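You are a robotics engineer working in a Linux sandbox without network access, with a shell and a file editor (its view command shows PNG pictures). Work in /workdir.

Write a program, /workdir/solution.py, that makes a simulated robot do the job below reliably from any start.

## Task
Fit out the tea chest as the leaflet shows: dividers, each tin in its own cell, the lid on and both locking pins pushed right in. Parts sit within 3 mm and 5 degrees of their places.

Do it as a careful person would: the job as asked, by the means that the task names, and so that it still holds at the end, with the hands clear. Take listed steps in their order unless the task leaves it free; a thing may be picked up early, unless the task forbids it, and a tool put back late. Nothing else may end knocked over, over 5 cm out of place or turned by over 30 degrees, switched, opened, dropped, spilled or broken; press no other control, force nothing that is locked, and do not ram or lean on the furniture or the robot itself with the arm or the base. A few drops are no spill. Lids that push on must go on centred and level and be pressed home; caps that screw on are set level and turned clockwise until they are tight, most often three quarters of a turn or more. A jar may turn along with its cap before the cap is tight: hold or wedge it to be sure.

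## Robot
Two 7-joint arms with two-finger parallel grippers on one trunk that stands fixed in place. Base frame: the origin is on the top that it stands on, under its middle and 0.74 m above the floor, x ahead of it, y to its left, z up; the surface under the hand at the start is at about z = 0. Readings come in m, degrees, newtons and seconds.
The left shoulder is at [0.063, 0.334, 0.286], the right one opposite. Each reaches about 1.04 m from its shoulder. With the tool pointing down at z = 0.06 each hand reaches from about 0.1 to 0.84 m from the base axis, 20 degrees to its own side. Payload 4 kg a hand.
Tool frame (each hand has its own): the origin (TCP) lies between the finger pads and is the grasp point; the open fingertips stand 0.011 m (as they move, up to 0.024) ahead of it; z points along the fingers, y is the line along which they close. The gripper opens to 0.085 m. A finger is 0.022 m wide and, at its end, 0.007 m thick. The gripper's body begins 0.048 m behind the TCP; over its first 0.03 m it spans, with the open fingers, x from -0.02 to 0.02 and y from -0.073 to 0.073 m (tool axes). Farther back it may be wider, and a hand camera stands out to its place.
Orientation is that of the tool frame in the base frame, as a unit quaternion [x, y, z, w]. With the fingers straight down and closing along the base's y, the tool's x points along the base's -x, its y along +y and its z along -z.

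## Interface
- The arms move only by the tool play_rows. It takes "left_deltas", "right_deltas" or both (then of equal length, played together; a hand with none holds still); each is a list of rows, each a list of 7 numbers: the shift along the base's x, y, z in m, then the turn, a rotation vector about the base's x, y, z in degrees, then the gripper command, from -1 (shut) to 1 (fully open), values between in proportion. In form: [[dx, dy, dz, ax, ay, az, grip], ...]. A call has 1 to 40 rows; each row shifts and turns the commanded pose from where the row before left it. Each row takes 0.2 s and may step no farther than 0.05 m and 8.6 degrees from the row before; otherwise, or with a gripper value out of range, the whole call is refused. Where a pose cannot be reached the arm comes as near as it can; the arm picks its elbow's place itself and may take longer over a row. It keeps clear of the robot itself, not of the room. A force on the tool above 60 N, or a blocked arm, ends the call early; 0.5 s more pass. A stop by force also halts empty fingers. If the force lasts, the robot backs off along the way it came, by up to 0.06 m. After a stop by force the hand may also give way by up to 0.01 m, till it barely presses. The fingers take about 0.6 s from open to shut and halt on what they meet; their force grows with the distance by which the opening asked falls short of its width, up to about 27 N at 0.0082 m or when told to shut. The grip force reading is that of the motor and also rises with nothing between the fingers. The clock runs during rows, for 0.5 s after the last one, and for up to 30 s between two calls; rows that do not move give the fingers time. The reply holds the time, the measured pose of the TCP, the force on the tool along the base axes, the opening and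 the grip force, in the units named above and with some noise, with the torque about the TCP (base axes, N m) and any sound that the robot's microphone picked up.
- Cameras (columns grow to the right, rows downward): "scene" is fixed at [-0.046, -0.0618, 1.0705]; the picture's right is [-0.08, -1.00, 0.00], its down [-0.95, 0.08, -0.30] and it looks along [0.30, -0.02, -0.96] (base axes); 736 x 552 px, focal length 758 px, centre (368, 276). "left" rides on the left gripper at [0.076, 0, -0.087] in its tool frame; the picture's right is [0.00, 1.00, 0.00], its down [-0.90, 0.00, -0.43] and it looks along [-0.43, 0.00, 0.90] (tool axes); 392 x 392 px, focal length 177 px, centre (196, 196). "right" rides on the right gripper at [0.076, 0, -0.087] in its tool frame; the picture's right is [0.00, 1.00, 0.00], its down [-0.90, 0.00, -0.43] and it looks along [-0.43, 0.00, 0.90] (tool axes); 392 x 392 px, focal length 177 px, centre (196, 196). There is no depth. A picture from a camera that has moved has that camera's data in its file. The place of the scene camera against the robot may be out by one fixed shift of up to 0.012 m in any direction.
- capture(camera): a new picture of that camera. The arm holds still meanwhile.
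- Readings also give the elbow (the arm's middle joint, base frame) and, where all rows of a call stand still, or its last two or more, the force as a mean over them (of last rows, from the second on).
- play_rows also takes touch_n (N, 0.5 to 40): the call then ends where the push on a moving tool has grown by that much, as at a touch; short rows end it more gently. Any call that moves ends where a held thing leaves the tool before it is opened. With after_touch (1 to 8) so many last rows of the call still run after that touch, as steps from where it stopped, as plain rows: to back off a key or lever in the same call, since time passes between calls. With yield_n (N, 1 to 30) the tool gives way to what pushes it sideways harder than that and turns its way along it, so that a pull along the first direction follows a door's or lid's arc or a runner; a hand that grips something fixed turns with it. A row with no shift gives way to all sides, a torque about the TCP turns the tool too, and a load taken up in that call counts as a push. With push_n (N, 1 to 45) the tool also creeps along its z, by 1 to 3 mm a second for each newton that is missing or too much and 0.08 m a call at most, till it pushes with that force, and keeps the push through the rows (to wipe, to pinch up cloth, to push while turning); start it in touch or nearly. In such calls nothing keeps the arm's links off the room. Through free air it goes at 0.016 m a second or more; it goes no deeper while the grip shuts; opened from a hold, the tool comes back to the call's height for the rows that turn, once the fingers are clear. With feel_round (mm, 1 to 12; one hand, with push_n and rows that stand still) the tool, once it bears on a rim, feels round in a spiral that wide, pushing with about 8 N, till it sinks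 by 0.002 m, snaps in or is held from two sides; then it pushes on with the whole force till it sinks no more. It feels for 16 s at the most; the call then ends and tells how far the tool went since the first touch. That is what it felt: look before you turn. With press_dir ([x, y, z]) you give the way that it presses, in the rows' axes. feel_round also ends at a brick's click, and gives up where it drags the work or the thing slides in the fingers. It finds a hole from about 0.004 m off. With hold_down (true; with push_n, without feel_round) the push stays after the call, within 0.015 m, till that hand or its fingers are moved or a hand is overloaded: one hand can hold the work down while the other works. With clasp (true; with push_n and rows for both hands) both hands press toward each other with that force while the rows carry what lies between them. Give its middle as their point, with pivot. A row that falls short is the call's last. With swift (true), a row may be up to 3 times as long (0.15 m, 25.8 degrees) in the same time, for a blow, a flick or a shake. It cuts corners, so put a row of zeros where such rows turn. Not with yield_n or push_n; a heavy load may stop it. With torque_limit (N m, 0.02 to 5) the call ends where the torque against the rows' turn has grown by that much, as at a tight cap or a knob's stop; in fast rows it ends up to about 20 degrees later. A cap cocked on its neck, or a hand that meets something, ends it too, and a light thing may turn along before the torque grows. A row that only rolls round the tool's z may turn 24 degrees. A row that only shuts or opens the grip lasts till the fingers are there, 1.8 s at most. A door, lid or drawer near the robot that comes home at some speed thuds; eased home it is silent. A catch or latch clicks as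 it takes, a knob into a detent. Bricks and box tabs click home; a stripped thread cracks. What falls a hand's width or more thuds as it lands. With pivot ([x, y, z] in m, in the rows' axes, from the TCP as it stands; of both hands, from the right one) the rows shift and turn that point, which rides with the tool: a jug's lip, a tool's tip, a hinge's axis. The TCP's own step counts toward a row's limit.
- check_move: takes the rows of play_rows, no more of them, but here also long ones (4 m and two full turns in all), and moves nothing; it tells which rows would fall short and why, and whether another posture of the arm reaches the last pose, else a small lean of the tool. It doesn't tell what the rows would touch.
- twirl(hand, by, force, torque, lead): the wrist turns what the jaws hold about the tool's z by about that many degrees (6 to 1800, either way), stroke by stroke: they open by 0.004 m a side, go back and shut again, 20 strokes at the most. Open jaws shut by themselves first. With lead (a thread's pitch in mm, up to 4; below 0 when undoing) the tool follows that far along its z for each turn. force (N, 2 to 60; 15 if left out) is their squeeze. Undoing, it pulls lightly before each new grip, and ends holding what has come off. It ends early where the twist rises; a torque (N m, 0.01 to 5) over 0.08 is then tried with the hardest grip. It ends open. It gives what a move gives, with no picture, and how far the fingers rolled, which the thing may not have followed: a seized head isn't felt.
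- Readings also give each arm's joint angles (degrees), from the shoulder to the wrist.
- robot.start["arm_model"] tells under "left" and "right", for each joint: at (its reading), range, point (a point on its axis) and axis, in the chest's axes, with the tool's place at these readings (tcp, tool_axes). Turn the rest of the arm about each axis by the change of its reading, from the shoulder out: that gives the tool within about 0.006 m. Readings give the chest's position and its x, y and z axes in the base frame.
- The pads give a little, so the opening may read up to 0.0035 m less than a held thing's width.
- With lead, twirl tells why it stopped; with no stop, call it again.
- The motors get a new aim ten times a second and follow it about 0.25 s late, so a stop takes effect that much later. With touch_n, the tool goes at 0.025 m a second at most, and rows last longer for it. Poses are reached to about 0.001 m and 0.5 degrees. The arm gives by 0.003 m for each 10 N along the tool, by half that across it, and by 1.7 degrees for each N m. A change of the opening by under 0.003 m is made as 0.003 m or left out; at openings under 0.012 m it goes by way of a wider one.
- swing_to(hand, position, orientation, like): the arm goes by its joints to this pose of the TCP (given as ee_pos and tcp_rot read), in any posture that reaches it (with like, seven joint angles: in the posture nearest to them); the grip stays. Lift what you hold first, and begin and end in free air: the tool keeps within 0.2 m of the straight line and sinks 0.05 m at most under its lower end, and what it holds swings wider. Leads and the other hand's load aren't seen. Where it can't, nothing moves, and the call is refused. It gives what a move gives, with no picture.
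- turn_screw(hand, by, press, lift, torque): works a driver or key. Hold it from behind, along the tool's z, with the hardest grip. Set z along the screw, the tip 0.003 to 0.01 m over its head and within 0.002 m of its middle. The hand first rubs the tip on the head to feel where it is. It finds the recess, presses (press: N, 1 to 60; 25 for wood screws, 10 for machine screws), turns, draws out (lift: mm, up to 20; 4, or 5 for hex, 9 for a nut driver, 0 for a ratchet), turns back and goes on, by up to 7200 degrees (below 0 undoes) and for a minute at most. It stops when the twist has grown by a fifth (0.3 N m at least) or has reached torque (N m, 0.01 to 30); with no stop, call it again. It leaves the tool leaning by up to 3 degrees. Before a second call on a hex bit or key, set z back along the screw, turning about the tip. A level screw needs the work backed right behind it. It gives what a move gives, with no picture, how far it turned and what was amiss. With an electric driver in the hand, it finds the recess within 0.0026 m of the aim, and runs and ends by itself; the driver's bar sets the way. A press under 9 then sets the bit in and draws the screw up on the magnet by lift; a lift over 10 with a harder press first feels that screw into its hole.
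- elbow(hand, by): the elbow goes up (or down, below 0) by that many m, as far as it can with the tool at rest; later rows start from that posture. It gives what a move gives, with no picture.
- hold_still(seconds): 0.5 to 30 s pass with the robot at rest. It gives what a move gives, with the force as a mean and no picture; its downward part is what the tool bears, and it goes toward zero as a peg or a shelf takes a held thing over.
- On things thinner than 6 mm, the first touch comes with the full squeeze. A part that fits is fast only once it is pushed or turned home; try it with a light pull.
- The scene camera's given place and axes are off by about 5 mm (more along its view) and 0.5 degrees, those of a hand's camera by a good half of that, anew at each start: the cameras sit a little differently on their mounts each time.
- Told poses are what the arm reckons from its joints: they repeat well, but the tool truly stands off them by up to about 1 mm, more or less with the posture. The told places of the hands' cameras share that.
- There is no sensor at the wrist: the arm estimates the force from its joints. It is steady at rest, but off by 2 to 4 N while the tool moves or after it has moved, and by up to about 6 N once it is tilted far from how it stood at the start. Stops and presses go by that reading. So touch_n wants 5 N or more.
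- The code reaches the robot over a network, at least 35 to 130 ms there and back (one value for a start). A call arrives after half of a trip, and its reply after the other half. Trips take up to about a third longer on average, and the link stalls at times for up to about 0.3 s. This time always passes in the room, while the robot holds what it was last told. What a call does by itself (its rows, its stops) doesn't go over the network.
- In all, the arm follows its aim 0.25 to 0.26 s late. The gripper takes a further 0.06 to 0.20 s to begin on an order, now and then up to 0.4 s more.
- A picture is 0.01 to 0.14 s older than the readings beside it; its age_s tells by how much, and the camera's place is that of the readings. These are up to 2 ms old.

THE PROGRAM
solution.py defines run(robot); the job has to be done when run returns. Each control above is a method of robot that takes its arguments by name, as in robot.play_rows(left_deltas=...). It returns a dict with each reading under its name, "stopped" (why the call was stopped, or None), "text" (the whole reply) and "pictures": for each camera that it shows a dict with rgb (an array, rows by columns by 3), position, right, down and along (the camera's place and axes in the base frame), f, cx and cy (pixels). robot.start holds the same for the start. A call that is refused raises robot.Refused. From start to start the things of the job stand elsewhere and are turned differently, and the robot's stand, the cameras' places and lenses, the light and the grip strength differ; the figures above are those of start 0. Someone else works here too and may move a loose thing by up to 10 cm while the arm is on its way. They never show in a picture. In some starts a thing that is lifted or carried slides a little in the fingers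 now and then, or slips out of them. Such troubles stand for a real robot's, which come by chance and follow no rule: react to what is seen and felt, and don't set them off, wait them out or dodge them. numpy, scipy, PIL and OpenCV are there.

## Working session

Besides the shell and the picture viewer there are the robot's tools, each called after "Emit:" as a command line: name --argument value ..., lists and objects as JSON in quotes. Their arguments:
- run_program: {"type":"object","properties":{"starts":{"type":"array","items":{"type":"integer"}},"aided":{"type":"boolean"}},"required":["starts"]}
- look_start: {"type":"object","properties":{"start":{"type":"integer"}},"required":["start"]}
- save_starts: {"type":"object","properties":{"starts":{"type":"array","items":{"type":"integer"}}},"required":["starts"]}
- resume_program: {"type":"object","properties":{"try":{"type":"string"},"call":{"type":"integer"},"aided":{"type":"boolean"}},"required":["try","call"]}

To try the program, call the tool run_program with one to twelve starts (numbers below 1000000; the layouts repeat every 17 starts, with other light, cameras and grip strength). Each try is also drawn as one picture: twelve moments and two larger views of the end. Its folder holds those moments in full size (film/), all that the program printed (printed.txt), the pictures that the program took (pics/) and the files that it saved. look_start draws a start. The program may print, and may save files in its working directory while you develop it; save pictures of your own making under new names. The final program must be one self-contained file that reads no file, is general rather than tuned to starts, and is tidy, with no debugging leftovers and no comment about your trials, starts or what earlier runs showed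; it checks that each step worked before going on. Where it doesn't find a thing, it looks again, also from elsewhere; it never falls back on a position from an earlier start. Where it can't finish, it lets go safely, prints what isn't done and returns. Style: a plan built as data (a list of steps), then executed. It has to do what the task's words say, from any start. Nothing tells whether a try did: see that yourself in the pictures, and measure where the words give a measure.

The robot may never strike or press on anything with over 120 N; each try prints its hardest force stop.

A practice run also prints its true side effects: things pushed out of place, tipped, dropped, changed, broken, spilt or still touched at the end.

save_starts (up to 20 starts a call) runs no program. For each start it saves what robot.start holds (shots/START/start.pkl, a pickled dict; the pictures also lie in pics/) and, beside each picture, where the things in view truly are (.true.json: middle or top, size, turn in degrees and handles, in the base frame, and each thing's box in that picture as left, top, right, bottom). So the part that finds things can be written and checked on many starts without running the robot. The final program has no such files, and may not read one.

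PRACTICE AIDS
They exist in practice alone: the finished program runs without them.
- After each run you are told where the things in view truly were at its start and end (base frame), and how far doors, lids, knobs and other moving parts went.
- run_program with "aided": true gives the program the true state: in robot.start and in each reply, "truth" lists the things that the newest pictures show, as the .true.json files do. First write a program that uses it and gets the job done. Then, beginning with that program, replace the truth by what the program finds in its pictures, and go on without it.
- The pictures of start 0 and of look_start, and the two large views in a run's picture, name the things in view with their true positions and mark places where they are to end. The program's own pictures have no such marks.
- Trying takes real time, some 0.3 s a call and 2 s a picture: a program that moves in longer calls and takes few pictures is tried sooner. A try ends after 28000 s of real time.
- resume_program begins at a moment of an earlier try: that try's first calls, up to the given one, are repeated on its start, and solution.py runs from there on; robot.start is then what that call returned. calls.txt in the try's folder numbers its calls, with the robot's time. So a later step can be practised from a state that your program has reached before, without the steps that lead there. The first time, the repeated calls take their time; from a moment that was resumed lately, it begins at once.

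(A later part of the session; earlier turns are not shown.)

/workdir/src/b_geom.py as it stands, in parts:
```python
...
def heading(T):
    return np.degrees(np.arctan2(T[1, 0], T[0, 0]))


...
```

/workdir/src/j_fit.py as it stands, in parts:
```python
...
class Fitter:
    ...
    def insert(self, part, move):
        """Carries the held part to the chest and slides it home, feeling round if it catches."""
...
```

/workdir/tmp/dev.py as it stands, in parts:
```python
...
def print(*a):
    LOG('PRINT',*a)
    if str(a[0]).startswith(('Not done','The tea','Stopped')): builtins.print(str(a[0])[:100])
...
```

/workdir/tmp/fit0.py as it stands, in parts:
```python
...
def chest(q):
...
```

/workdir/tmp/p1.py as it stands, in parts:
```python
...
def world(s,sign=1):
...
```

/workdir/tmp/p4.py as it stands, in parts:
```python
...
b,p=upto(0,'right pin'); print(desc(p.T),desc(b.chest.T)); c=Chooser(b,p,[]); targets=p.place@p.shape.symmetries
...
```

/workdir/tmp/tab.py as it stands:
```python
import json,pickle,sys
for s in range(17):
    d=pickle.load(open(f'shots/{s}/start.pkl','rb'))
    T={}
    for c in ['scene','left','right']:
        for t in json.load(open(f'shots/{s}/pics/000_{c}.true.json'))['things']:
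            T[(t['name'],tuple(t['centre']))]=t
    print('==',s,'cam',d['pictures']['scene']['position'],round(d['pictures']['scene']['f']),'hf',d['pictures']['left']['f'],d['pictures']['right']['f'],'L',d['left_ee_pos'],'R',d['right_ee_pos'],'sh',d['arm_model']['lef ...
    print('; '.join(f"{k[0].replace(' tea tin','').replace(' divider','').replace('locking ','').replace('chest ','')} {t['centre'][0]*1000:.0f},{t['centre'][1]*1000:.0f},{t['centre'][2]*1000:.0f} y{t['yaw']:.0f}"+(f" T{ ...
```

```bash
cd /workdir && cat src/i_choose.py src/j_fit.py
```

```text
# ---------------------------------------------------------------- choosing arm, grip and goal

Move = namedtuple("Move", "cost arm grip opening target home drop")
APPROACH = 0.04
LET_GO = 10 * MM


def to_cruise(T, balls, least=0.0):
    return raised(T, max(least, CRUISE - lowest(T, balls)))


def with_load(part, held, gap):
    """The hand with a part that it holds at a pose, as balls in the tool frame."""
    hull = part.shape.hull
    return np.vstack([hand_balls(gap), np.c_[apply(held, hull[:, :3]), hull[:, 3]]])


def pick_track(part, grip, opening):
    """Tool poses: over the part, just short of it, at it, and with it lifted."""
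    grasp = part.T @ grip.T
    near = grasp @ pose(-APPROACH * EZ)
    return np.array([to_cruise(near, hand_balls(opening)), near, grasp,
                     to_cruise(grasp, with_load(part, inv(grip.T), grip.width), 0.06)])


def way_out(part, target, home):
    return target[:3, :3] @ part.kind.way_out if home else EZ


def place_track(part, held, width, target, home):
    """Tool poses with a part in the hand: over its target, ready for the last stroke, and there."""
    goal = target @ inv(held)
    ready = pose(way_out(part, target, home) * part.kind.stroke) @ goal
    return np.array([to_cruise(ready, with_load(part, held, width)), ready, goal])


class Chooser:
    """Weighs the ways of taking one part as it lies now. Grips that have failed count against it."""

    def __init__(self, bench, part, failed):
        self.bench, self.part, self.failed = bench, part, failed
        self.walls = {arm: bench.walls(arm, parked=True) for arm in bench.arms}
        self.picks = {}

    def track_cost(self, arm, track, gap):
        walls = self.walls[arm]
        q, cost = arm.postures(track[None], walls)
        if not np.isfinite(cost[0]):
            return np.inf, q[0]
        room = room_for(track, hand_balls(gap), walls + arm.column).min()
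        return (cost[0] + max(0, 0.02 - room) / 0.008 if room > 5 * MM else np.inf), q[0]

    def pick_cost(self, arm, grip):
        """The cost of taking the part so, the opening to come with and the posture over it."""
        part = self.part
        others = self.bench.things(*[other for other in self.bench.parts if other.name == part.name])
        things = others + part.boxes + self.bench.fixtures
        options = [(np.inf, 0, None)]
        for i, extra in enumerate(part.kind.openings):
            opening = grip.width + extra
            track = pick_track(part, grip, opening)
            if lowest(track[2], hand_balls(grip.width)) < MAT_TOP + MM and not grip.by_feel:
                break
            passing = np.concatenate([track[2] @ pose(np.outer([0, -0.012, -0.025, -0.04], EZ)),
                                      raised(track[2], np.array([0.015, 0.035]))])
            room = room_for(passing[:4], hand_balls(opening), things).min()
            room = min(room, room_for(passing[4:], hand_balls(grip.width), others).min() + 3 * MM)
            if room > 2 * MM:
                cost, q = self.track_cost(arm, track, opening)
                options.append((cost + 0.3 * i + max(0, 7 * MM - room) / (3 * MM), opening, q))
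                if room > 7 * MM:
                    break
        return min(options, key=lambda option: option[0])

    def drop(self, grip, goal, out, most):
        """The least height over its goal at which the fingers have room to open, or None."""
        things = self.bench.things(self.part)
        for drop in np.arange(0, most + 1e-6, 2 * MM):
            poses = pose(np.outer(drop + np.array([0, 0.012, 0.03]), out)) @ goal
            if all(room_for(poses, hand_balls(gap), things).min() > MM for gap in (grip.width + LET_GO, grip.width)):
                return drop
        return None

    def weigh(self, arm, grip, target, home):
        if (arm, id(grip)) not in self.picks:
            self.picks[arm, id(grip)] = self.pick_cost(arm, grip)
        picking, opening, q_pick = self.picks[arm, id(grip)]
        if not np.isfinite(picking):
            return None
        part = self.part
        absolute = self.bench.chest.T @ target if home else target
        track = place_track(part, inv(grip.T), grip.width, absolute, home)
        if not home and not grip.by_feel and lowest(track[2], hand_balls(grip.width)) < MAT_TOP + MM:
            return None
        placing, q_place = self.track_cost(arm, track, grip.width + LET_GO)
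        if not np.isfinite(placing):
            return None
        drop = self.drop(grip, track[2], way_out(part, absolute, home), 0.022 * (home and part.kind is TEA_TIN))
        if drop is None:
            return None
        cost = (picking + placing + 0.4 * arm.effort(q_place, q_pick) + (drop > 0) + drop / (6 * MM)
                + sum(1.5 if grip is other else 0.5 for used, other in self.failed if used is arm))
        return Move(cost, arm, grip, opening, target, home, drop)

    def best(self, targets, costs, home):
        """The cheapest move to any of the targets, or None."""
        part, grips = self.part, self.part.kind.grips
        tools = np.array([grip.T for grip in grips])
        picking = tilt(part.T @ tools)[:, None]
        placing = tilt((self.bench.chest.T @ targets if home else targets)[None] @ tools[:, None])
        bounds = (np.array([[grip.cost] for grip in grips]) + costs + (picking / 40) ** 2 + picking / 100
                  + (placing / (20 if home else 45)) ** 2 + placing / 100)
        bounds[(picking > 78) | (placing > (35 if home else 78))] = np.inf
        best = None
        for i, j in zip(*np.unravel_index(np.argsort(bounds, None)[:np.isfinite(bounds).sum()], bounds.shape)):
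            if best and bounds[i, j] + (0.8 if home else 2.0) > best.cost:
                break
            for arm in self.bench.arms:
                move = self.weigh(arm, grips[i], targets[j], home)
                if move and (not best or move.cost + bounds[i, j] < best.cost):
                    best = move._replace(cost=move.cost + bounds[i, j])
        return best

    def spare_places(self, rests):
        """Poses on free flat spots, with costs that tell how hard it would be to take the part from there."""
        bench, part = self.bench, self.part
        room = least_distance(bench.things(part) + bench.fixtures + bench.backdrop + MAST, bench.flat + 0.02 * EZ)
        room -= np.abs(part.shape.hull[:, :2]).max()
        reach = np.array([np.linalg.norm((bench.flat - arm.chain.shoulder)[:, :2], axis=1) for arm in bench.arms])
        scores = 2 + 15 * np.minimum(room, 0.05) - 3 * np.abs(np.clip(reach, 0.34, 0.65) - reach).sum(0)
        spots = peaks(bench.flat, np.where(room > 0.012, scores, 0), 0.08, 5)
        places = [pose(spot, turn(EZ, yaw)) @ rest for spot in spots for yaw in range(0, 360, 45) for rest in rests]
        return np.reshape(places, (-1, 4, 4)), np.array([self.regrip_cost(T) for T in places])

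    def regrip_cost(self, T):
        """The cost of taking the part from a pose, by a grip from which it can then be set upright."""
        part = copy(self.part)
        part.believe(T)
        later = Chooser(self.bench, part, [])
        grips = sorted(part.kind.grips, key=lambda grip: grip.cost)
        tools = np.array([grip.T for grip in grips])
        worst = np.maximum(tilt(T @ tools), tilt(tools))
        return min(later.pick_cost(arm, grips[i])[0] for i in np.flatnonzero(worst < worst.min() + 1)[:2]
                   for arm in self.bench.arms)

    def choose(self):
        """Straight into the chest if that is sound; else first onto the table, upright if it can be."""
        shape = self.part.shape
        targets = self.part.place @ shape.symmetries
        direct = self.best(targets, np.zeros(len(targets)), True)
        if direct and direct.cost < 9:
            return direct
        aside = self.best(*self.spare_places(shape.rests[:1]), False)
        if direct and not (aside and aside.cost + 2 < direct.cost):
            return direct
        lying = [rest @ way for rest in shape.rests if abs(rest[2, 2]) < 0.01 for way in shape.symmetries]
        aside = aside or self.best(*self.spare_places(lying), False)
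        if not aside:
            raise Setback("no grip reaches it")
        return aside


# ---------------------------------------------------------------- taking, fitting and checking

ATTEMPTS = 8
NUDGES = [(0, 0), (0, 0), (0, 1), (0, -1), (1, 0), (-1, 0), (1, 1), (-1, -1), (1, -1), (-1, 1), (0, 2), (0, -2)]
IN_HAND = np.array([5 * MM, 0.3 * MM, 5 * MM, 0.004, 0.1, 0.005])
ON_THE_KNOB = np.array([4 * MM, 1 * MM, 4 * MM, 0.02, 0.06, 0.06])
TOUCH = 7


class Fitter:
    """Brings parts to their places, one at a time."""

    def __init__(self, bench):
        self.bench = bench
        self.failed = []

    def reach(self, arm, track):
        """Swings to the first pose of a track, in a posture that can follow the rest."""
        q, cost = arm.postures(track[None], self.bench.walls(arm))
        if not (np.isfinite(cost[0]) and self.bench.travel(arm, arm.chain.settle(q[0], track[0])[0])):
            raise Setback(f"the {arm.name} arm finds no way there")

    def pick(self, part, move, views):
        bench, arm, grip = self.bench, move.arm, move.grip
        bench.park(bench.other(arm))
        arm.set_gap(move.opening)
        track = pick_track(part, grip, move.opening)
        self.reach(arm, track)
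        arm.go(track[1], touch_n=TOUCH + 3)
        view = bench.capture(arm)
        if not bench.bears_out(view, part):
            raise Setback("it is no longer where it was")
        part.believe(settled(part.shape, bench.track(part, views + [view])[0].T, part.kind.slack))
        _, near, grasp, lifted = pick_track(part, grip, move.opening)
        arm.go(near)
        if grip.by_feel:
            arm.go(raised(grasp, 6 * MM), touch_n=TOUCH)
            if not arm.shift(-15 * MM * EZ, step=2 * MM, touch_n=TOUCH - 1) or arm.T[2, 3] > grasp[2, 3] + 2 * MM:
                raise Setback("the fingertips did not find what it lies on")
            arm.shift(1.2 * MM * EZ)
        else:
            arm.go(grasp, touch_n=TOUCH + 2)
        held = inv(arm.T) @ part.T
        arm.set_gap(0)
        if not -3.6 * MM < arm.gap - grip.width < 1.6 * MM:
            raise Setback(f"the fingers shut to {arm.gap / MM:.1f} mm on it")
        self.hold(part, arm, held)
        if arm.shift(0.025 * EZ, step=5 * MM, touch_n=18):
            raise Setback("it does not come free")
        arm.move(lifted)

    def hold(self, part, arm, held):
        part.carrier, part.local = arm, held
        arm.load = with_load(part, held, 0)[-len(part.shape.hull):]
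        arm.least_gap = arm.gap - max(2.5 * MM, 0.2 * arm.gap)

    def let_go(self, part, arm, out):
        """Opens the fingers a little and takes the hand away."""
        arm.load = None
        part.believe(part.T)
        arm.set_gap(arm.gap + LET_GO)
        arm.shift(0.012 * out, step=5 * MM)
        arm.rise()

    def inspect(self, part, arm, with_other):
        """Measures how the part sits in the fingers; the other hand's camera sees it from the side."""
        bench, other = self.bench, self.bench.other(arm)
        views = [bench.capture(arm)]
        if with_other:
            costs = np.minimum(*(degrees_from(s * arm.T[:3, 1] + 0.6 * EZ) for s in (1, -1))) / 20
            view = bench.look(other, part.middle, 0.17 + 0.7 * part.shape.girth, costs, part)
            views += [view] if view else []
            bench.park(other)
        to_tool = np.kron(np.eye(2), part.local[:3, :3])
        prior = to_tool.T @ np.diag((ON_THE_KNOB if part.kind is THE_LID else IN_HAND) ** -2.0) @ to_tool
        slides = [twist([x, 0, z, 0, angle, 0]) for x, z, angle in product((0, -0.006, 0.006), (0, 0.007), (0, -0.15, 0.15))]
        sights = bench.sights(part, views)
        still = fit(part.shape, part.T, sights, POLISH, prior)[0]
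        slid = fit(part.shape, arm.T @ np.array(slides) @ part.local, sights, ((8, 18), (6, 12)) + POLISH, prior)[0]
        found = slid if weight(slid) > 1.15 * weight(still) else still
        if found.support > 0.2:
            self.hold(part, arm, inv(arm.T) @ found.T)
        return views

    def put_down(self, part, arm, target):
        """Stands the held part on the table."""
        self.reach(arm, place_track(part, part.local, arm.gap, target, False))
        self.inspect(part, arm, False)
        _, ready, goal = place_track(part, part.local, arm.gap, target, False)
        arm.go(ready, touch_n=TOUCH + 3)
        arm.shift(-(part.kind.stroke + 6 * MM) * EZ, step=5 * MM, touch_n=TOUCH + 1)
        self.let_go(part, arm, EZ)

    def insert(self, part, move):
        """Carries the held part to the chest and slides it home, feeling round if it catches."""
        bench, arm, kind = self.bench, move.arm, part.kind

        def track():
            return place_track(part, part.local, arm.gap, bench.chest.T @ move.target, True)

        self.reach(arm, track())
        overhead = [bench.capture(arm)]
        bench.follow_chest(overhead)
        for i, nudge in enumerate(NUDGES):
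            if apart(arm.T, track()[1])[0] > 0.008:
                arm.go(raised(track()[1], arm.T[2, 3] - track()[1][2, 3]), touch_n=TOUCH + 3)
                arm.go(track()[1], touch_n=TOUCH + 3)
            views = self.inspect(part, arm, i in (1, 6) or i == 0 and kind is not TEA_TIN)
            if not bench.follow_chest(views + overhead):
                raise Setback("the chest is not to be seen")
            overhead = []
            _, ready, goal = track()
            target = bench.chest.T @ move.target
            out = way_out(part, target, True)
            across = np.array([axis for axis in target[:3, :3].T if abs(axis @ out) < 0.5])
            arm.go(pose(kind.play * (nudge @ across)) @ ready, touch_n=TOUCH + 3)
            if self.stroke(arm, kind, goal[:3, 3] + move.drop * out, out, 0 if move.drop else 2.5 * MM):
                self.let_go(part, arm, out)
                part.believe(target)
                return
            arm.shift(out * ((ready - arm.T)[:3, 3] @ out), step=5 * MM)
        raise Setback("it does not go in")

    def stroke(self, arm, kind, goal, out, beyond):
        """Pushes toward a goal for the TCP, gently at first and firmly once inside. True if it got there."""
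        def left():
            return (arm.T[:3, 3] - goal) @ out

        stopped = arm.shift(-out * (left() + beyond), step=4 * MM, touch_n=TOUCH)
        if stopped and left() < 0.6 * kind.stroke:
            arm.shift(-out * (max(left(), 0) + beyond + 1.5 * MM), step=2 * MM, touch_n=kind.firm)
        return left() < 3 * MM

    def shortfall(self, part):
        """How far the part stands out of its place, or None if it is not over it at all."""
        target = nearest(self.bench.chest.T @ part.place @ part.shape.symmetries, part.T)
        corners = part.shape.hull[:, :3]
        errors = apply(inv(target) @ part.T, corners) - corners
        along = errors @ part.kind.way_out
        aside = np.linalg.norm(errors - np.outer(along, part.kind.way_out), axis=1).mean()
        return along.max() if aside < 4.5 * MM and along.max() < 0.6 * part.kind.stroke else None

    def confirm(self, part, arm):
        """Sees from two sides where the part has ended up. True if it is home."""
        bench, middle = self.bench, part.middle
        views = [bench.capture(arm)]
        costs = unlike(views, middle) + np.minimum(*(degrees_from(s * part.T[:3, 1] + 1.2 * EZ) for s in (1, -1))) / 25
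        views.append(bench.look_with_either([arm, bench.other(arm)], middle, 0.18, costs, part))
        if part is not bench.lid:
            bench.follow_chest(views)
        found, merit = bench.track(part, views)
        if merit < 0.15:
            return False
        part.believe(found.T)
        return self.is_home(part)

    def is_home(self, part):
        shortfall = self.shortfall(part)
        if shortfall is None or shortfall > 2.6 * MM:
            return False
        part.believe(nearest(self.bench.chest.T @ part.place @ part.shape.symmetries, part.T), self.bench.chest)
        return True

    def press(self, part):
        """Pushes a part that stands proud of its place the rest of the way, with shut fingers."""
        bench, kind = self.bench, part.kind
        target = bench.chest.T @ part.place
        out = way_out(part, target, True)
        options = []
        for arm, yaw in product(bench.arms, (0, 180)):
            goal = target @ pose(np.multiply(kind.push_point, MM) + fingertip(0) * EZ, downward(yaw))
            ready = pose(out * (self.shortfall(part) + 8 * MM)) @ goal
            track = np.array([to_cruise(ready, hand_balls(0), 0.03), ready, goal])
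            options.append((arm.postures(track[None], bench.walls(arm, parked=True))[1][0], arm, track))
        _, arm, track = min(options, key=lambda option: option[0])
        bench.park(bench.other(arm))
        arm.set_gap(0)
        self.reach(arm, track)
        arm.go(track[1], touch_n=TOUCH + 3)
        arm.shift(track[2][:3, 3] - track[1][:3, 3] - 4 * MM * out, step=2 * MM, touch_n=kind.firm + 4)
        arm.shift(0.012 * out, step=5 * MM)
        arm.rise()
        part.believe(target)
        return arm

    def attempt(self, part, pressed):
        """One go at a part, from a fresh look at it. True if it is then home."""
        views = self.bench.locate(part)
        if self.is_home(part):
            return True
        if self.shortfall(part) is not None and len(pressed) < 2:
            pressed.append(part)
            return self.confirm(part, self.press(part))
        move = Chooser(self.bench, part, self.failed).choose()
        origin = part.T
        try:
            self.pick(part, move, views)
            if not move.home:
                self.put_down(part, move.arm, move.target)
                return False
            self.insert(part, move)
        except (Setback, self.bench.robot.Refused):
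            self.failed.append((move.arm, move.grip))
            self.recover(part, move.arm, origin)
            raise
        return self.confirm(part, move.arm)

    def recover(self, part, arm, origin):
        """Leaves the hand empty and clear; what it still holds goes back where it came from."""
        if arm.load is not None:
            try:
                arm.rise()
                self.put_down(part, arm, origin)
            except (Setback, self.bench.robot.Refused):
                if arm.load is not None:
                    self.lower_and_let_go(part, arm)
        if part.carrier is arm:
            part.believe(raised(part.T, -lowest(part.T, part.shape.hull)))
        arm.set_gap(max(arm.opening, arm.gap + LET_GO * (arm.opening == 0)))
        arm.rise()

    def lower_and_let_go(self, part, arm):
        with suppress(Slipped):
            arm.shift(-lowest(arm.T, arm.balls()) * EZ, step=5 * MM, touch_n=TOUCH + 1)
            self.let_go(part, arm, EZ)

    def fit_in(self, part):
        self.failed, pressed = [], []
        for _ in range(ATTEMPTS):
            try:
                if self.attempt(part, pressed):
                    return True
            except (Setback, self.bench.robot.Refused) as trouble:
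                print(f"{part.name}: {trouble}")
        return False


def run(robot):
    bench = Bench(robot)
    fitter, to_do = Fitter(bench), list(bench.parts)
    try:
        bench.find_chest()
        bench.survey(calibrating=True)
        while to_do and fitter.fit_in(to_do[0]):
            to_do.pop(0)
    except (Setback, robot.Refused) as trouble:
        print(f"Stopped: {trouble}")
    for arm in bench.arms:
        with suppress(Setback, robot.Refused):
            bench.park(arm)
    print("Not done: " + ", ".join(part.name for part in to_do) if to_do else "The tea chest is fitted out.")
```

```bash
cd /workdir && cat tmp/dev.py tmp/mk.sh tmp/log.sh tmp/off.py tmp/pics.py tmp/ed.py tmp/p1.py tmp/vlib.py
```

```text
# ======================= development harness (not part of the final program)
import pickle, os, time as _time, traceback, builtins, sys
np.set_printoptions(precision=1, suppress=True, linewidth=220)
class D:
    n=0; t=0.0; truth={}; out=None; bench=None; verbose=False; hook=None
def LOG(*a):
    D.out.write(f'[{D.n} {D.t:.0f}s c{_time.process_time():.0f}] '+' '.join(map(str,a))+'\n'); D.out.flush()
def DESC(T):
    if T is None: return 'None'
    return f'{T[:3,3]*1000} y{heading(T):.1f} t{np.degrees(np.arccos(np.clip(T[2,2],-1,1))):.1f}'
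def TRUE(part,T=None):
    T=part.T if T is None else T
    if T is None: return ''
    key='chest lid' if part.name=='lid' else 'locking pin' if part.name.endswith(' pin') else ' '.join(part.name.split()[1:]) if 'divider' in part.name else part.colour+' tea tin'
    c=[t for t in D.truth if t['name']==key]
    if not c: return ''
    mid=apply(T,np.array([0,0,.035]) if part.name=='lid' else np.array([.001,0,0]) if part.name.endswith(' pin') else np.zeros(3))
    t=min(c,key=lambda t:np.linalg.norm(np.array(t['centre'])-mid))
    return f"| truth d={(mid-t['centre'])*1000} y{t.get('yaw')} t{t.get('tilt')}"
class Recorder:
    def __init__(s, robot):
        s.r=robot; s.start=robot.start; s.Refused=robot.Refused; s.f=open('log.pkl','wb') if D.record else None
        s.put('start',{},robot.start); D.truth=robot.start.get('truth',[])
    def put(s,name,kw,r):
        if not s.f: return
        r={k:v for k,v in r.items() if k!='text' or name=='start' or r.get('stopped')}
        if r.get('pictures'): r['pictures']={c:{k:v for k,v in p.items() if k!='rgb'} for c,p in r['pictures'].items()}
        pickle.dump((name,kw,r),s.f); s.f.flush()
    def __getattr__(s,name):
        def f(**kw):
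            try: r=getattr(s.r,name)(**kw)
            except s.Refused as e:
                s.put(name,kw,{'refused':str(e)}); LOG('REFUSED',name,str(e)[:200]); raise
            D.n+=1; D.t=r.get('time',D.t); D.truth=r.get('truth',D.truth); s.put(name,kw,r)
            if r.get('stopped'):
                h=kw.get('hand') or ('left' if 'left_deltas' in kw else 'right')
                LOG('   stop:',r['stopped'].split(';')[0][:110],np.array(r[h+'_ee_pos'])*1000,'F',r[h+'_force'],'touch',kw.get('touch_n'))
            snd=[l for l in r.get('text','').split('\n') if 'sound' in l or 'hear' in l]
            if snd: LOG('   SOUND',snd)
            return r
        return f
def WRAP(cls,name,after=None,before=None):
    f=getattr(cls,name)
    def g(self,*a,**k):
        if before: before(self,*a,**k)
        r=f(self,*a,**k)
        if after: after(r,self,*a,**k)
        return r
    setattr(cls,name,g)
def SNAP(fitter,part):
    LOG('=====',part.name)
    if not D.record: return
    b=fitter.bench
    S=dict(n=D.n,parts=[(p.name,p.carrier is b.chest,p.local) for p in [b.chest]+b.parts],cams=[(c.mount,c.correction,c.greys) for c in b.cameras.values()],
           furniture=[tuple(x) for x in b.furniture],backdrop=[tuple(x) for x in b.backdrop],fixtures=[tuple(x) for x in b.fixtures],area=b.area,flat=b.flat,surveys=b.surveys,
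           arms=[a.opening for a in b.arms],readings=dict(b.arms[0].readings),start={k:v for k,v in b.robot.start.items() if k in('arm_model','chest position')},index=b.parts.index(part))
    pickle.dump(S,open(f'snap{D.n:04d}.pkl','wb'))
def RESTORE(robot,S):
    class R: pass
    fake=R(); fake.start={**S['readings'],**S['start'],'pictures':{h:dict(position=np.zeros(3),right=EX,down=EY,along=EZ) for h in HANDS}}
    b=Bench(fake); b.robot=robot
    for a,o,c,(m,co,g) in zip(b.arms,S['arms'],b.cameras.values(),S['cams']): a.robot=robot; a.opening=o; c.mount,c.correction,c.greys=m,co,g
    for p,(n,inch,loc) in zip([b.chest]+b.parts,S['parts']): p.carrier,p.local=(b.chest if inch else None),loc
    b.furniture,b.backdrop,b.fixtures=([Box(*x) for x in S[k]] for k in('furniture','backdrop','fixtures')); b.area,b.flat,b.surveys=S['area'],S['flat'],S['surveys']
    return b
def _chest(b): return 'chest '+DESC(b.chest.T)
def _init(r,b,robot): D.bench=b
WRAP(Bench,'__init__',_init)
WRAP(Bench,'find_chest',lambda r,b:LOG('find_chest',_chest(b)))
WRAP(Bench,'calibrate',lambda r,b,arm:LOG('calibrate',arm.name,untwist(b.cameras[arm].correction)[:3]*1000,np.round(np.degrees(untwist(b.cameras[arm].correction)[3:]),2).tolist(),_chest(b)))
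def _survey(r,b,**k):
    for p in b.parts:
        if p.carrier is None: LOG('  survey',p.name,DESC(p.T))
    LOG('  flat',len(b.flat))
WRAP(Bench,'survey',_survey)
WRAP(Bench,'look',lambda r,b,*a,**k:r is None and LOG('  look failed',a[0].name,a[1]*1000))
WRAP(Bench,'locate',lambda r,b,p:LOG('locate',DESC(p.T),len(r),'views merit %.2f'%b.track(p,r)[1],TRUE(p)))
WRAP(Bench,'follow_chest',lambda r,b,v:LOG('  follow',r,_chest(b)))
def _choose(m,c):
    Q=c.bench.chest.T@m.target if m.home else m.target
    LOG(f'choose {m.arm.name} cost {m.cost:.1f} tilts {tilt(c.part.T@m.grip.T):.0f}/{tilt(Q@m.grip.T):.0f} w{m.grip.width*1000:.0f} open{m.opening*1000:.0f} drop{m.drop*1000:.0f} home={m.home}',DESC(Q))
WRAP(Chooser,'choose',_choose)
WRAP(Fitter,'fit_in',before=SNAP,after=lambda r,f,p:LOG('fit_in',p.name,r))
WRAP(Fitter,'pick',lambda r,f,p,m,v:LOG('picked gap %.1f'%(m.arm.gap*1000),'held-nominal',untwist(m.grip.T@p.local)[:3]*1000,TRUE(p)))
def _pre(f,p,arm,w): D.before=p.local
def _insp(r,f,p,arm,w):
    x=untwist(p.local@inv(D.before)); LOG('  inspect',len(r),'views d(tool)',(p.local-D.before)[:3,3]*1000,np.degrees(x[3:]),'sup %.2f'%f.bench.track(p,r)[0].support,TRUE(p))
WRAP(Fitter,'inspect',_insp,_pre)
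WRAP(Fitter,'stroke',lambda r,f,arm,kind,goal,out,*a:LOG('  stroke',r,'tcp-goal',(arm.T[:3,3]-goal)*1000,'F',arm.read('force'),'gap %.1f'%(arm.gap*1000)))
def _short(r,f,p):
    tg=nearest(f.bench.chest.T@p.place@p.shape.symmetries,p.T); x=untwist(inv(tg)@p.T)
    if np.linalg.norm(x[:3])<.03: LOG('  shortfall',None if r is None else round(r*1000,1),x[:3]*1000,np.degrees(x[3:]),TRUE(p))
WRAP(Fitter,'shortfall',_short)
WRAP(Fitter,'confirm',lambda r,f,p,arm:LOG('confirm',r))
WRAP(Fitter,'press',before=lambda f,p:LOG('PRESS'))
WRAP(Fitter,'put_down',lambda r,f,p,arm,t:LOG('put_down',DESC(p.T),TRUE(p)))
WRAP(Fitter,'recover',before=lambda f,p,arm,o:LOG('RECOVER',repr(sys.exc_info()[1])))
def print(*a):
    LOG('PRINT',*a)
    if str(a[0]).startswith(('Not done','The tea','Stopped')): builtins.print(str(a[0])[:100])
_run=run
def run(robot):
    D.record=type(robot).__name__!='Replay'; D.out=open('dev.txt','w') if D.record else sys.stdout
    r=Recorder(robot)
    try:
        if RESUME:
            S=pickle.load(open(RESUME,'rb')); D.n=S['n']; b=RESTORE(r,S); f=Fitter(b)
            for p in b.parts[S['index']:][:COUNT]:
                if not f.fit_in(p): break
        elif EXP: EXP(r)
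        else: _run(r)
    except Exception:
        LOG(traceback.format_exc()); builtins.print(traceback.format_exc()[-300:])
        if not D.record: raise
    import resource
    builtins.print(f'calls {D.n} t {D.t:.0f} cpu {_time.process_time():.0f} rss {resource.getrusage(0).ru_maxrss//1024} real {_time.time()-T0:.0f}')
EXP=None; T0=_time.time()
#!/bin/bash
# mk.sh final | mk.sh dev [snapshot count]
cd /workdir
if [ "$1" = final ]; then cat src/*.py > solution.py
else cat src/*.py tmp/dev.py > solution.py; if [ -n "$2" ]; then echo "RESUME='/workdir/$2'; COUNT=${3:-99}" >> solution.py; else echo "RESUME=None" >> solution.py; fi; fi
python3 -c "exec(compile(open('solution.py').read(),'solution.py','exec'))" && wc -l solution.py
#!/bin/bash
# log.sh RUN [from-pattern] : compact dev log
sed 's/stopped in row [0-9]* (\(left\|right\) hand): the force on the tool changed by as much as was asked/touch/' /workdir/runs/$1/dev.txt | grep -v "follow True\|fit_in .* True\|confirm True" | sed -n "/${2:-.}/,/${3:-NEVERMATCH}/p" | sed "s/'size': \[[^]]*\], //g; s/, 'foot_top_z': \[[^]]*\]//g; s/'name': //g; s/'centre': //g" | cut -c1-${W:-170}
from vlib import *
import os
from PIL import Image
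from pics import pics
_s=open('/workdir/tmp/dev.py').read()
exec(_s[_s.index('def RESTORE'):_s.index('def _chest')])
def key_of(name): return 'chest lid' if name=='lid' else 'locking pin' if name.endswith(' pin') else ' '.join(name.split()[1:]) if 'divider' in name else name.split()[0]+' tea tin'
class Run:
    def __init__(s,run):
        s.name=run; s.dir=f'/workdir/runs/{run}'; f=open(s.dir+'/log.pkl','rb'); s.L=[]; s.ref=[]
        while True:
            try: e=pickle.load(f)
            except (EOFError,pickle.UnpicklingError): break
            if 'refused' in e[2]: s.ref.append((len(s.L)-1,e))
            else: s.L.append(e)
        s.P=pics(run); s.snaps=sorted(int(os.path.basename(p)[4:8]) for p in glob.glob(s.dir+'/snap*.pkl'))
        s.caps=[n for n,e in enumerate(s.L) if e[0]=='capture']
    def readings(s,n):
        while 'left_ee_pos' not in s.L[n][2]: n-=1
        return {k:v for k,v in s.L[n][2].items() if k.startswith(HANDS)}
    def snap(s,n): return pickle.load(open(s.dir+'/snap%04d.pkl'%max([k for k in s.snaps if k<=n] or s.snaps[:1]),'rb'))
    def bench(s,n):
        S=s.snap(n); b=RESTORE(None,S); b.current=b.parts[S['index']]; b.arms[0].readings.update(s.readings(n)); return b
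    def view(s,b,n):
        b.arms[0].readings.update(s.readings(n)); h=s.L[n][1]['camera']; arm=b.arms[HANDS.index(h)]
        pic=dict(s.L[n][2]['pictures'][h],rgb=np.array(Image.open(s.P[n]).convert('RGB')))
        class R:
            def capture(_,camera): return {'pictures':{camera:pic}}
        old,b.robot=b.robot,R(); v=b.capture(arm); b.robot=old; v.n,v.hand,v.raw=n,h,pic['rgb']; return v
    def truth(s,n,name=None):
        T=s.L[n][2].get('truth',[]); return [t for t in T if name is None or t['name']==key_of(name)]
    def between(s,a,b): return [n for n in s.caps if a<=n<=b]
def pin_pose(t): return pose(t['centre'],turn(EZ,t['yaw']))@pose((-.0015,0,0))
def crop(v,items,point,half=32,sc=4,raw=False):
    im=draw(v,items,sc); uv,_=v.project(point); u,w=(np.clip(uv,half,392-half)*sc).astype(int)
    return im[w-half*sc:w+half*sc,u-half*sc:u+half*sc]
import sys,glob,os
sys.path.insert(0,'/workdir/tmp')
from mont import mont
def pics(run):
    calls=[int(l.split()[0]) for l in open(f'/workdir/runs/{run}/calls.txt') if l.split()[3]=='capture']
    files=sorted([f for f in glob.glob(f'/workdir/runs/{run}/pics/*.png') if not os.path.basename(f).startswith('000_')],key=lambda f:int(os.path.basename(f).split('_')[0]))
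    if len(calls)!=len(files): print('mismatch',len(calls),len(files))
    return dict(zip(calls[-len(files):],files))
if __name__=='__main__':
    P=pics(sys.argv[1]); a,b=int(sys.argv[2]),int(sys.argv[3]); sel={k:f for k,f in P.items() if a<=k<=b}
    print({k:os.path.basename(f) for k,f in sel.items()})
    mont(list(sel.values()),'/workdir/tmp/a.png',int(sys.argv[4]) if len(sys.argv)>4 else 4,float(sys.argv[5]) if len(sys.argv)>5 else 1,eval(sys.argv[6]) if len(sys.argv)>6 else None)
def sub(p,a,b):
    p='/workdir/'+p; s=open(p).read(); assert s.count(a)==1,(p,a[:60],s.count(a)); open(p,'w').write(s.replace(a,b))
from vlib import *
import json
CAL=pickle.load(open('/workdir/tmp/cal.pkl','rb'))
class Fake:
    class Refused(Exception): pass
def world(s,sign=1):
    r=Fake(); r.start=pickle.load(open(f'/workdir/shots/{s}/start.pkl','rb')); b=Bench(r); T={}
    for c in ['scene','left','right']:
        for t in json.load(open(f'/workdir/shots/{s}/pics/000_{c}.true.json'))['things']: T[(t['name'],tuple(t['centre']))]=t
    L=list(T.values()); div=np.mean([t['centre'] for t in L if 'divider' in t['name']],0)
    cx=min((.2336,.2836,.3336),key=lambda x:abs(x-div[0])); cy=min(np.arange(-.175,.13,.05),key=lambda y:abs(y-div[1]-.236))
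    o=pose((cx,cy,0)); b.chest.believe(o); b.furniture,b.area=moved(o,FURNITURE),WORK_AREA+o[:2,3]; b.backdrop=b.furniture+moved(o,OUT_OF_BOUNDS)
    run=[r for r in RUNS if r.endswith(f'start{s}')]
    for p in b.parts:
        key={'long':'long divider','short':'short divider'}.get(p.name.split()[1] if ' ' in p.name else '',None) or ('chest lid' if p.name=='lid' else 'locking pin' if p.name.endswith(' pin') else p.colour+' tea tin')
        t=[t for t in L if t['name']==key]
        if not t: continue
        t=t[0]; L.remove(t); c=np.array(t['centre']); R=turn(EZ,t['yaw'])
        if p.name=='lid': p.believe(pose([*c[:2],.009],R@turn(EZ,90)))
        elif p.kind is TEA_TIN and t['tilt']:
            if t['tilt']==90: P=pose(c,R@(turn(EX,90*sign) if c[2]<.021 else turn(EZ,90)@turn(EY,90*sign)))
            else: P=pose(c,R@turn(EX,t['tilt']*sign))
            if run and t['tilt']!=90: P=CAL[run[0],p.colour]; P=P if P[2,2]>0 else P@pose(R=turn(EX,180))
            p.believe(P)
        else: p.believe(pose(c,R))
    b.fixtures=[x for p in b.parts if p.boxes for x in moved(p.T,p.kind.holder)]
    g=grid(*b.area,.02); mats=[block((-125,110,-9),(125,430,9)),block((-125,-420,-9),(160,-120,9))]
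    g=g[g[:,0]<cx+.14]; d=least_distance(moved(o,[Box(m.T,m.half+[0,0,1]) for m in mats]),g); b.flat=np.r_[g[d>.048],g[d<-.048]+.009*EZ]; b.flat=b.flat[least_distance(b.things(),b.flat)>.01]
    for a in b.arms: a.readings[a.name+'_joint angles']=a.parked
    return b
if __name__=='__main__':
  for s in (map(int,sys.argv[2:]) if sys.argv[2:] else range(17)):
    b=world(s,int(sys.argv[1])); out=[]; t0=time.time()
    for p in b.parts:
        if not p.boxes: out.append(p.name+'?'); continue
        txt=p.colour[:3]+':'
        for k in range(4):
            try: m=Chooser(b,p,[]).choose()
            except Setback as e: txt+='FAIL'; break
            Q=b.chest.T@m.target if m.home else m.target
            txt+=f"{m.arm.name[0].upper()}{tilt(p.T@m.grip.T):.0f}/{tilt(Q@m.grip.T):.0f}"+(f"d{m.drop*1000:.0f}" if m.drop else '')+(f"({m.cost:.0f})" if m.cost>4.5 else '')+('' if m.home else '>')
            if m.home: break
            p.believe(Q)
        p.believe(b.chest.T@p.place,b.chest); out.append(txt)
    print(s,f'{time.time()-t0:.0f}s',' '.join(out),flush=True)
import sys,pickle,time,glob
sys.path.insert(0,'/workdir/tmp')
for _f in sorted(glob.glob('/workdir/src/*.py')): exec(compile(open(_f).read(),_f,'exec'))
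from mont import mont
np.set_printoptions(precision=2,suppress=True,linewidth=200)
RUNS=['004_start0']+[f'005_start{i}' for i in (1,2,4,6,8,10,13,16)]
COLS=[capsule((.06,s*.33,0),(.06,s*.33,.29),.05) for s in (1,-1)]
def load(run):
    L=pickle.load(open(f'/workdir/runs/{run}/log.pkl','rb')); cams={h:Camera(np.eye(4)) for h in HANDS}; rd={}; V=[]
    for n,k,r in L:
        rd.update({a:b for a,b in r.items() if a.startswith(HANDS)})
        if n=='capture' and k['camera']!='scene':
            h=k['camera']; v=View(r['pictures'][h],cams[h],pose(rd[h+'_ee_pos'],Rotation.from_quat(rd[h+'_tcp_rot']).as_matrix()),rd[h+'_finger_gap'],MAST+COLS)
            v.tag=r['tag'] or ('',); v.hand=h; v.truth=r.get('truth',[]); v.raw=r['pictures'][h]['rgb']; V.append(v)
    return V,cams
def draw(v,items,sc=1,col=(0,255,255),depths=None):
    im=cv2.resize(np.clip(v.rgb**.8*170,0,255).astype(np.uint8),None,fx=sc,fy=sc,interpolation=cv2.INTER_CUBIC)
    if depths is not None: im[cv2.Canny(cv2.resize((depths<.16).astype(np.uint8)*255,None,fx=sc,fy=sc),50,100)>0]=(255,0,255)
    for shape,T in items:
        e=shape.edges; eye=apply(inv(T),v.T[:3,3]); f=np.einsum('mi,mki->mk',eye-e.points,e.faces)>0; ok=(f[:,0]!=f[:,1])|(f[:,0]&~e.smooth)
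        if len(shape.solids)>1: ok&=~hidden(e.points,eye,shape.solids)
        a,z=v.project(apply(T,e.points-e.tangents*e.lengths[:,None]*.3)); b,_=v.project(apply(T,e.points+e.tangents*e.lengths[:,None]*.3)); ok&=z>.02
        for p,q in zip(a[ok],b[ok]): cv2.line(im,tuple((((p+.5)*sc-.5)*16).astype(int).tolist()),tuple((((q+.5)*sc-.5)*16).astype(int).tolist()),col,1,cv2.LINE_AA,4)
    return im
def desc(T): return f'{T[:3,3]*1000} y{heading(T):.1f} t{np.degrees(np.arccos(np.clip(T[2,2],-1,1))):.1f}'
```

```bash
cd /workdir && cat tmp/p4.py; python3 tmp/tab.py | cut -c1-330 | head -40; python3 - <<'E'
import sys; sys.path.insert(0,'/workdir/tmp')
from p1 import *
b=world(0)
a=b.arms[1]; print(a.chain.limits, a.chain.upper,a.chain.fore,a.chain.hand,a.chain.shoulder)
for s in range(17):
    b=world(s); print(s,b.chest.T[:2,3],[ (p.T[:2,3].round(3).tolist(),round(heading(p.T))) for p in b.parts[-2:] if p.boxes])
E
```

```text
from p2 import *
b,p=upto(0,'right pin'); print(desc(p.T),desc(b.chest.T)); c=Chooser(b,p,[]); targets=p.place@p.shape.symmetries
for a in b.arms:
  for g in p.kind.grips[:2]:
    out=[]
    for t in targets:
        tr=place_track(p,inv(g.T),g.width,b.chest.T@t,True); w=c.walls[a]
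        out.append(f"{a.postures(tr[None],w)[1][0]:.1f}/{room_for(tr,hand_balls(g.width+LET_GO),w+a.column).min()*1000:.0f}/{c.drop(g,tr[2],way_out(p,b.chest.T@t,True),0)}")
    print(a.name,g.cost,f'pick {c.pick_cost(a,g)[0]:.1f}',out)
== 0 cam [-0.046  -0.0618  1.0705] 758 hf 176.7 176.7 L [0.5824, -0.0562, 0.2663] R [0.4008, -0.471, 0.3533] sh [0.06, 0.33, -0.1283] [-0.0001, -0.0001, 0.2857]
black 68,-452,32 y83; blue 300,5,19 y2 T90; lid 356,214,44 y-88; green 116,64,32 y-15; pin 403,-330,19 y91; pin 404,-388,19 y-89; long 213,-365,29 y-89; long 258,-364,29 y-89; orange 65,132,32 y180; pink 356,69,41 y-88; purple 421,71,41 y-88; red 379,-479,41 y-53; short 303,-364,29 y-89; short 348,-363,29 y-89; white 85,225,32 y
== 1 cam [0.0241 0.1208 1.1027] 585 hf 176.7 176.7 L [0.4505, 0.091, 0.2768] R [0.451, -0.3031, 0.2574] sh [0.06, 0.33, -0.1283] [0.0, 0.0002, 0.2858]
black 252,-356,41 y-87; blue 321,226,41 y-86; lid 382,375,44 y-86; green 204,250,37 y21 T14; pin 423,-172,19 y93; pin 426,-230,19 y-87; long 235,-213,29 y-87; long 280,-211,29 y-87; orange 249,327,41 y-86; pink 397,185,37 y-58 T16; purple 459,211,41 y12; red 452,-373,41 y-111; short 325,-209,29 y-87; short 370,-207,29 y-87; whit
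== 2 cam [-0.0017 -0.1418  1.1359] 675 hf 176.7 176.7 L [0.4273, 0.1688, 0.3089] R [0.4336, -0.1515, 0.342] sh [0.06, 0.33, -0.1283] [0.0001, -0.0, 0.286]
black 194,-266,36 y-147 T12; blue 318,286,41 y-12; lid 424,460,44 y-70; green 158,295,32 y44; pin 452,-191,19 y-98; pin 460,-133,19 y82; long 267,-139,29 y-98; long 312,-145,29 y-98; orange 259,401,41 y-2; pink 403,280,41 y-88; purple 468,281,41 y-88; red 494,-370,19 y84 T90; short 356,-151,29 y-98; short 401,-157,29 y-98; white
== 3 cam [-0.4452  1.0041  1.2123] 758 hf 176.7 176.7 L [0.4587, -0.0313, 0.3607] R [0.4774, -0.5814, 0.2678] sh [0.06, 0.33, -0.1283] [0.0, -0.0001, 0.2857]
black 59,-512,32 y-38; blue 324,5,41 y-90; lid 394,150,44 y-90; cruet stand 617,-560,43 y-77; green 231,42,41 y-90; pin 459,-455,19 y-91; pin 460,-397,19 y89; long 270,-424,29 y-91; long 315,-426,29 y-91; orange 90,20,32 y120; pink 389,5,41 y-90; purple 476,5,41 y-94; red 436,-571,41 y-91; short 360,-427,29 y-91; short 405,-428,
== 4 cam [0.0233 0.0588 1.1039] 538 hf 176.7 176.7 L [0.4597, -0.0026, 0.3607] R [0.4385, -0.4193, 0.3584] sh [0.06, 0.33, -0.1283] [0.0001, 0.0, 0.2858]
black 136,-409,36 y20 T14; blue 259,158,41 y28; lid 344,300,44 y-90; green 83,163,32 y-160; pin 374,-218,19 y93; pin 377,-276,19 y-87; long 186,-259,29 y-87; long 231,-257,29 y-87; orange 154,277,36 y-159 T16; pink 339,155,41 y-90; purple 417,130,41 y-146; red 389,-397,41 y-60; short 276,-255,29 y-87; short 321,-252,29 y-87; whi
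== 5 cam [-0.0632  0.4277  1.3705] 750 hf 176.7 176.7 L [0.4689, 0.2752, 0.2777] R [0.4383, -0.1388, 0.2974] sh [0.06, 0.33, -0.1283] [0.0, -0.0003, 0.2857]
black 239,-247,41 y-53; blue 332,326,41 y-91; lid 403,470,44 y-91; green 267,346,41 y-91; pin 440,-66,19 y92; pin 442,-124,19 y-88; long 251,-105,29 y-88; long 296,-104,29 y-88; orange 159,334,32 y20; pink 397,325,41 y-91; purple 464,282,38 y117 T19; red 441,-187,41 y32; short 341,-102,29 y-88; short 386,-100,29 y-88; white 94,4
== 6 cam [-0.4031  0.9275  1.0717] 758 hf 176.7 176.7 L [0.4079, 0.2108, 0.3164] R [0.4475, -0.1061, 0.2752] sh [0.06, 0.33, -0.1283] [0.0001, 0.0, 0.2858]
black 232,-262,41 y114; blue 294,308,41 y-171; lid 397,537,44 y-96; green 167,291,19 y109 T90; pin 423,-81,19 y94; pin 427,-139,19 y-86; long 236,-125,29 y-86; long 281,-122,29 y-86; orange 210,407,38 y25 T24; pink 389,305,41 y-90; purple 461,286,41 y31; red 464,-310,37 y-74 T17; short 325,-119,29 y-86; short 370,-117,29 y-86; w
== 7 cam [-0.069  -0.3707  0.997 ] 706 hf 176.7 176.7 L [0.4826, 0.2507, 0.2673] R [0.4246, -0.1764, 0.3538] sh [0.06, 0.33, -0.1283] [0.0, -0.0001, 0.2855]
black 248,-247,41 y-94; blue 289,296,41 y-94; lid 419,470,44 y125; green 230,329,41 y-102; pin 436,-143,19 y-94; pin 440,-86,19 y86; long 248,-104,29 y-94; long 293,-107,29 y-94; orange 172,426,32 y38; pink 361,296,41 y-66; purple 468,292,41 y-155; red 469,-309,37 y-29 T18; short 338,-110,29 y-94; short 383,-114,29 y-94; white 1
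== 8 cam [-0.0701  0.011   1.1444] 614 hf 176.7 176.7 L [0.3694, -0.07, 0.3603] R [0.4948, -0.5334, 0.3129] sh [0.06, 0.33, -0.1283] [-0.0, -0.0, 0.2859]
black 156,-438,41 y-146; blue 224,105,41 y-90; lid 294,250,44 y-90; green 146,126,41 y-169; pin 352,-343,19 y-92; pin 354,-285,19 y88; long 163,-311,29 y-92; long 208,-312,29 y-92; orange 68,221,19 y-80 T90; pink 294,47,35 y179 T39; purple 405,112,34 y-70 T44; red 363,-399,41 y33; short 253,-314,29 y-92; short 298,-315,29 y-92; 
== 9 cam [-0.0952  0.0978  1.1619] 668 hf 176.7 176.7 L [0.4599, 0.0124, 0.3605] R [0.4799, -0.4574, 0.3251] sh [0.06, 0.33, -0.1283] [0.0, -0.0001, 0.2857]
black -25,-238,32 y66; blue 236,173,37 y-138 T17; lid 307,362,44 y-90; green 171,239,41 y-90; leaflet 521,48,133 y-91; pin 359,-186,19 y94; pin 363,-244,19 y-86; long 172,-233,29 y-86; long 217,-229,29 y-86; orange 95,230,32 y-8; pink 301,218,41 y-90; purple 384,210,41 y100; red 382,-380,41 y46; short 262,-226,29 y-86; short 307
== 10 cam [-0.4463  0.9325  1.4168] 758 hf 176.7 176.7 L [0.5487, 0.3543, 0.2549] R [0.4498, -0.0953, 0.3115] sh [0.06, 0.33, -0.1283] [-0.0001, -0.0001, 0.2857]
black 91,-205,32 y167; blue 324,305,41 y-90; lid 394,450,44 y-90; green 230,321,41 y149; pin 457,-125,19 y-92; pin 459,-67,19 y88; long 268,-92,29 y-92; long 313,-94,29 y-92; orange 268,405,41 y14; pink 389,305,41 y-90; purple 454,305,41 y-90; red 450,-204,41 y169; short 358,-95,29 y-92; short 403,-97,29 y-92; white 205,500,36 y
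== 11 cam [-0.0597 -0.3664  0.9367] 612 hf 176.7 176.7 L [0.437, 0.1427, 0.2748] R [0.4828, -0.2504, 0.3199] sh [0.06, 0.33, -0.1283] [-0.0, 0.0001, 0.2857]
black 241,-326,41 y127; blue 324,205,41 y-90; lid 408,383,44 y-112; green 167,245,32 y92; pin 430,-224,19 y-90; pin 431,-167,19 y90; long 241,-197,29 y-90; long 286,-198,29 y-90; orange 197,345,32 y-32; pink 389,205,41 y-90; purple 476,202,41 y-62; red 427,-314,41 y99; short 331,-198,29 y-90; short 376,-198,29 y-90; white 257,45
== 12 cam [ 0.0014 -0.6619  0.983 ] 684 hf 176.7 176.7 L [0.4574, -0.0455, 0.3608] R [0.401, -0.4819, 0.3506] sh [0.06, 0.33, -0.1283] [0.0001, 0.0001, 0.2859]
black 58,-431,32 y-8; blue 324,5,41 y-90; lid 370,166,44 y91; green 211,41,37 y-50 T15; pin 451,-437,19 y-92; pin 454,-379,19 y88; long 263,-404,29 y-92; long 307,-406,29 y-92; orange 127,98,32 y165; pink 389,5,41 y-90; purple 453,-24,41 y39; red 449,-540,41 y-135; short 352,-407,29 y-92; short 397,-409,29 y-92; white 196,283,19
== 13 cam [ 0.0062 -0.0266  1.1134] 660 hf 176.7 176.7 L [0.457, 0.0493, 0.2639] R [0.4726, -0.269, 0.3404] sh [0.06, 0.33, -0.1283] [-0.0, 0.0003, 0.2859]
black 113,-209,32 y55; blue 318,233,41 y-32; lid 418,387,44 y-91; green 203,233,19 y-61 T90; pin 440,-222,19 y-90; pin 440,-164,19 y90; long 250,-197,29 y-90; long 295,-196,29 y-90; orange 133,247,32 y64; pink 410,242,41 y-91; purple 466,155,24 y92 T90; red 408,-365,41 y-57; short 340,-196,29 y-90; short 385,-196,29 y-90; white 
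== 14 cam [-0.1814  0.3137  0.8969] 546 hf 176.7 176.7 L [0.4599, -0.0011, 0.36] R [0.4433, -0.608, 0.2748] sh [0.06, 0.33, -0.1283] [-0.0001, -0.0002, 0.2857]
black 170,-499,32 y45; blue 329,16,41 y-89; lid 431,178,44 y23; green 263,35,41 y-89; pin 458,-392,19 y93; pin 461,-450,19 y-87; long 270,-433,29 y-87; long 315,-431,29 y-87; orange 154,63,32 y-14; pink 394,16,41 y-89; purple 466,-12,41 y13; red 482,-532,41 y28; short 360,-429,29 y-87; short 405,-427,29 y-87; white 99,197,32 y79
== 15 cam [-0.1251  0.0611  1.1756] 536 hf 176.7 176.7 L [0.3697, -0.0706, 0.3604] R [0.4121, -0.5838, 0.2951] sh [0.06, 0.33, -0.1283] [-0.0001, 0.0, 0.286]
black 69,-438,32 y50; blue 275,45,41 y-91; lid 348,188,44 y-91; green 133,97,19 y-124 T90; pin 405,-330,19 y94; pin 409,-388,19 y-86; long 218,-375,29 y-86; long 263,-372,29 y-86; orange 101,146,32 y-128; pink 340,43,41 y-91; purple 405,42,41 y-91; red 448,-590,19 y-144 T90; short 307,-369,29 y-86; short 352,-366,29 y-86; white 
== 16 cam [-0.0894  0.2838  0.948 ] 533 hf 176.7 176.7 L [0.5405, -0.0517, 0.2945] R [0.4769, -0.5382, 0.2604] sh [0.06, 0.33, -0.1283] [-0.0001, -0.0, 0.2857]
black 182,-514,35 y79 T17; blue 333,-44,38 y-103 T44; lid 418,155,44 y-92; green 131,42,32 y-127; pin 427,-376,19 y91; pin 428,-434,19 y-89; long 237,-411,29 y-89; long 282,-410,29 y-89; orange 145,116,32 y-13; pink 409,10,41 y-92; purple 484,20,41 y81; red 421,-575,41 y120; short 327,-410,29 y-89; short 372,-409,29 y-89; white 
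[[-175.  175.]
 [-126.  126.]
 [-175.  175.]
 [   2.  145.]
 [-175.  175.]
 [-117.  117.]
 [-175.  175.]] 0.4207771719487368 0.31433787043173145 0.30949998883071994 [ 0.06 -0.33  0.29]
0 [ 0.28 -0.12] [([0.403, -0.33], 91), ([0.404, -0.388], -89)]
1 [0.28 0.03] [([0.423, -0.172], 93), ([0.426, -0.23], -87)]
2 [0.33 0.08] [([0.46, -0.133], 82), ([0.452, -0.191], -98)]
3 [ 0.33 -0.17] [([0.46, -0.397], 89), ([0.459, -0.455], -91)]
4 [ 0.23 -0.02] [([0.374, -0.218], 93), ([0.377, -0.276], -87)]
5 [0.33 0.13] [([0.44, -0.066], 92), ([0.442, -0.124], -88)]
6 [0.28 0.13] [([0.423, -0.081], 94), ([0.427, -0.139], -86)]
7 [0.33 0.13] [([0.44, -0.086], 86), ([0.436, -0.143], -94)]
8 [ 0.23 -0.07] [([0.354, -0.285], 88), ([0.352, -0.343], -92)]
9 [0.23 0.03] [([0.359, -0.186], 94), ([0.363, -0.244], -86)]
10 [0.33 0.13] [([0.459, -0.067], 88), ([0.457, -0.125], -92)]
11 [0.28 0.03] [([0.431, -0.167], 90), ([0.43, -0.224], -90)]
12 [ 0.33 -0.17] [([0.454, -0.379], 88), ([0.451, -0.437], -92)]
13 [0.33 0.03] [([0.44, -0.164], 90), ([0.44, -0.222], -90)]
14 [ 0.33 -0.17] [([0.458, -0.392], 93), ([0.461, -0.45], -87)]
15 [ 0.28 -0.12] [([0.405, -0.33], 94), ([0.409, -0.388], -86)]
16 [ 0.28 -0.17] [([0.427, -0.376], 91), ([0.428, -0.434], -89)]
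```

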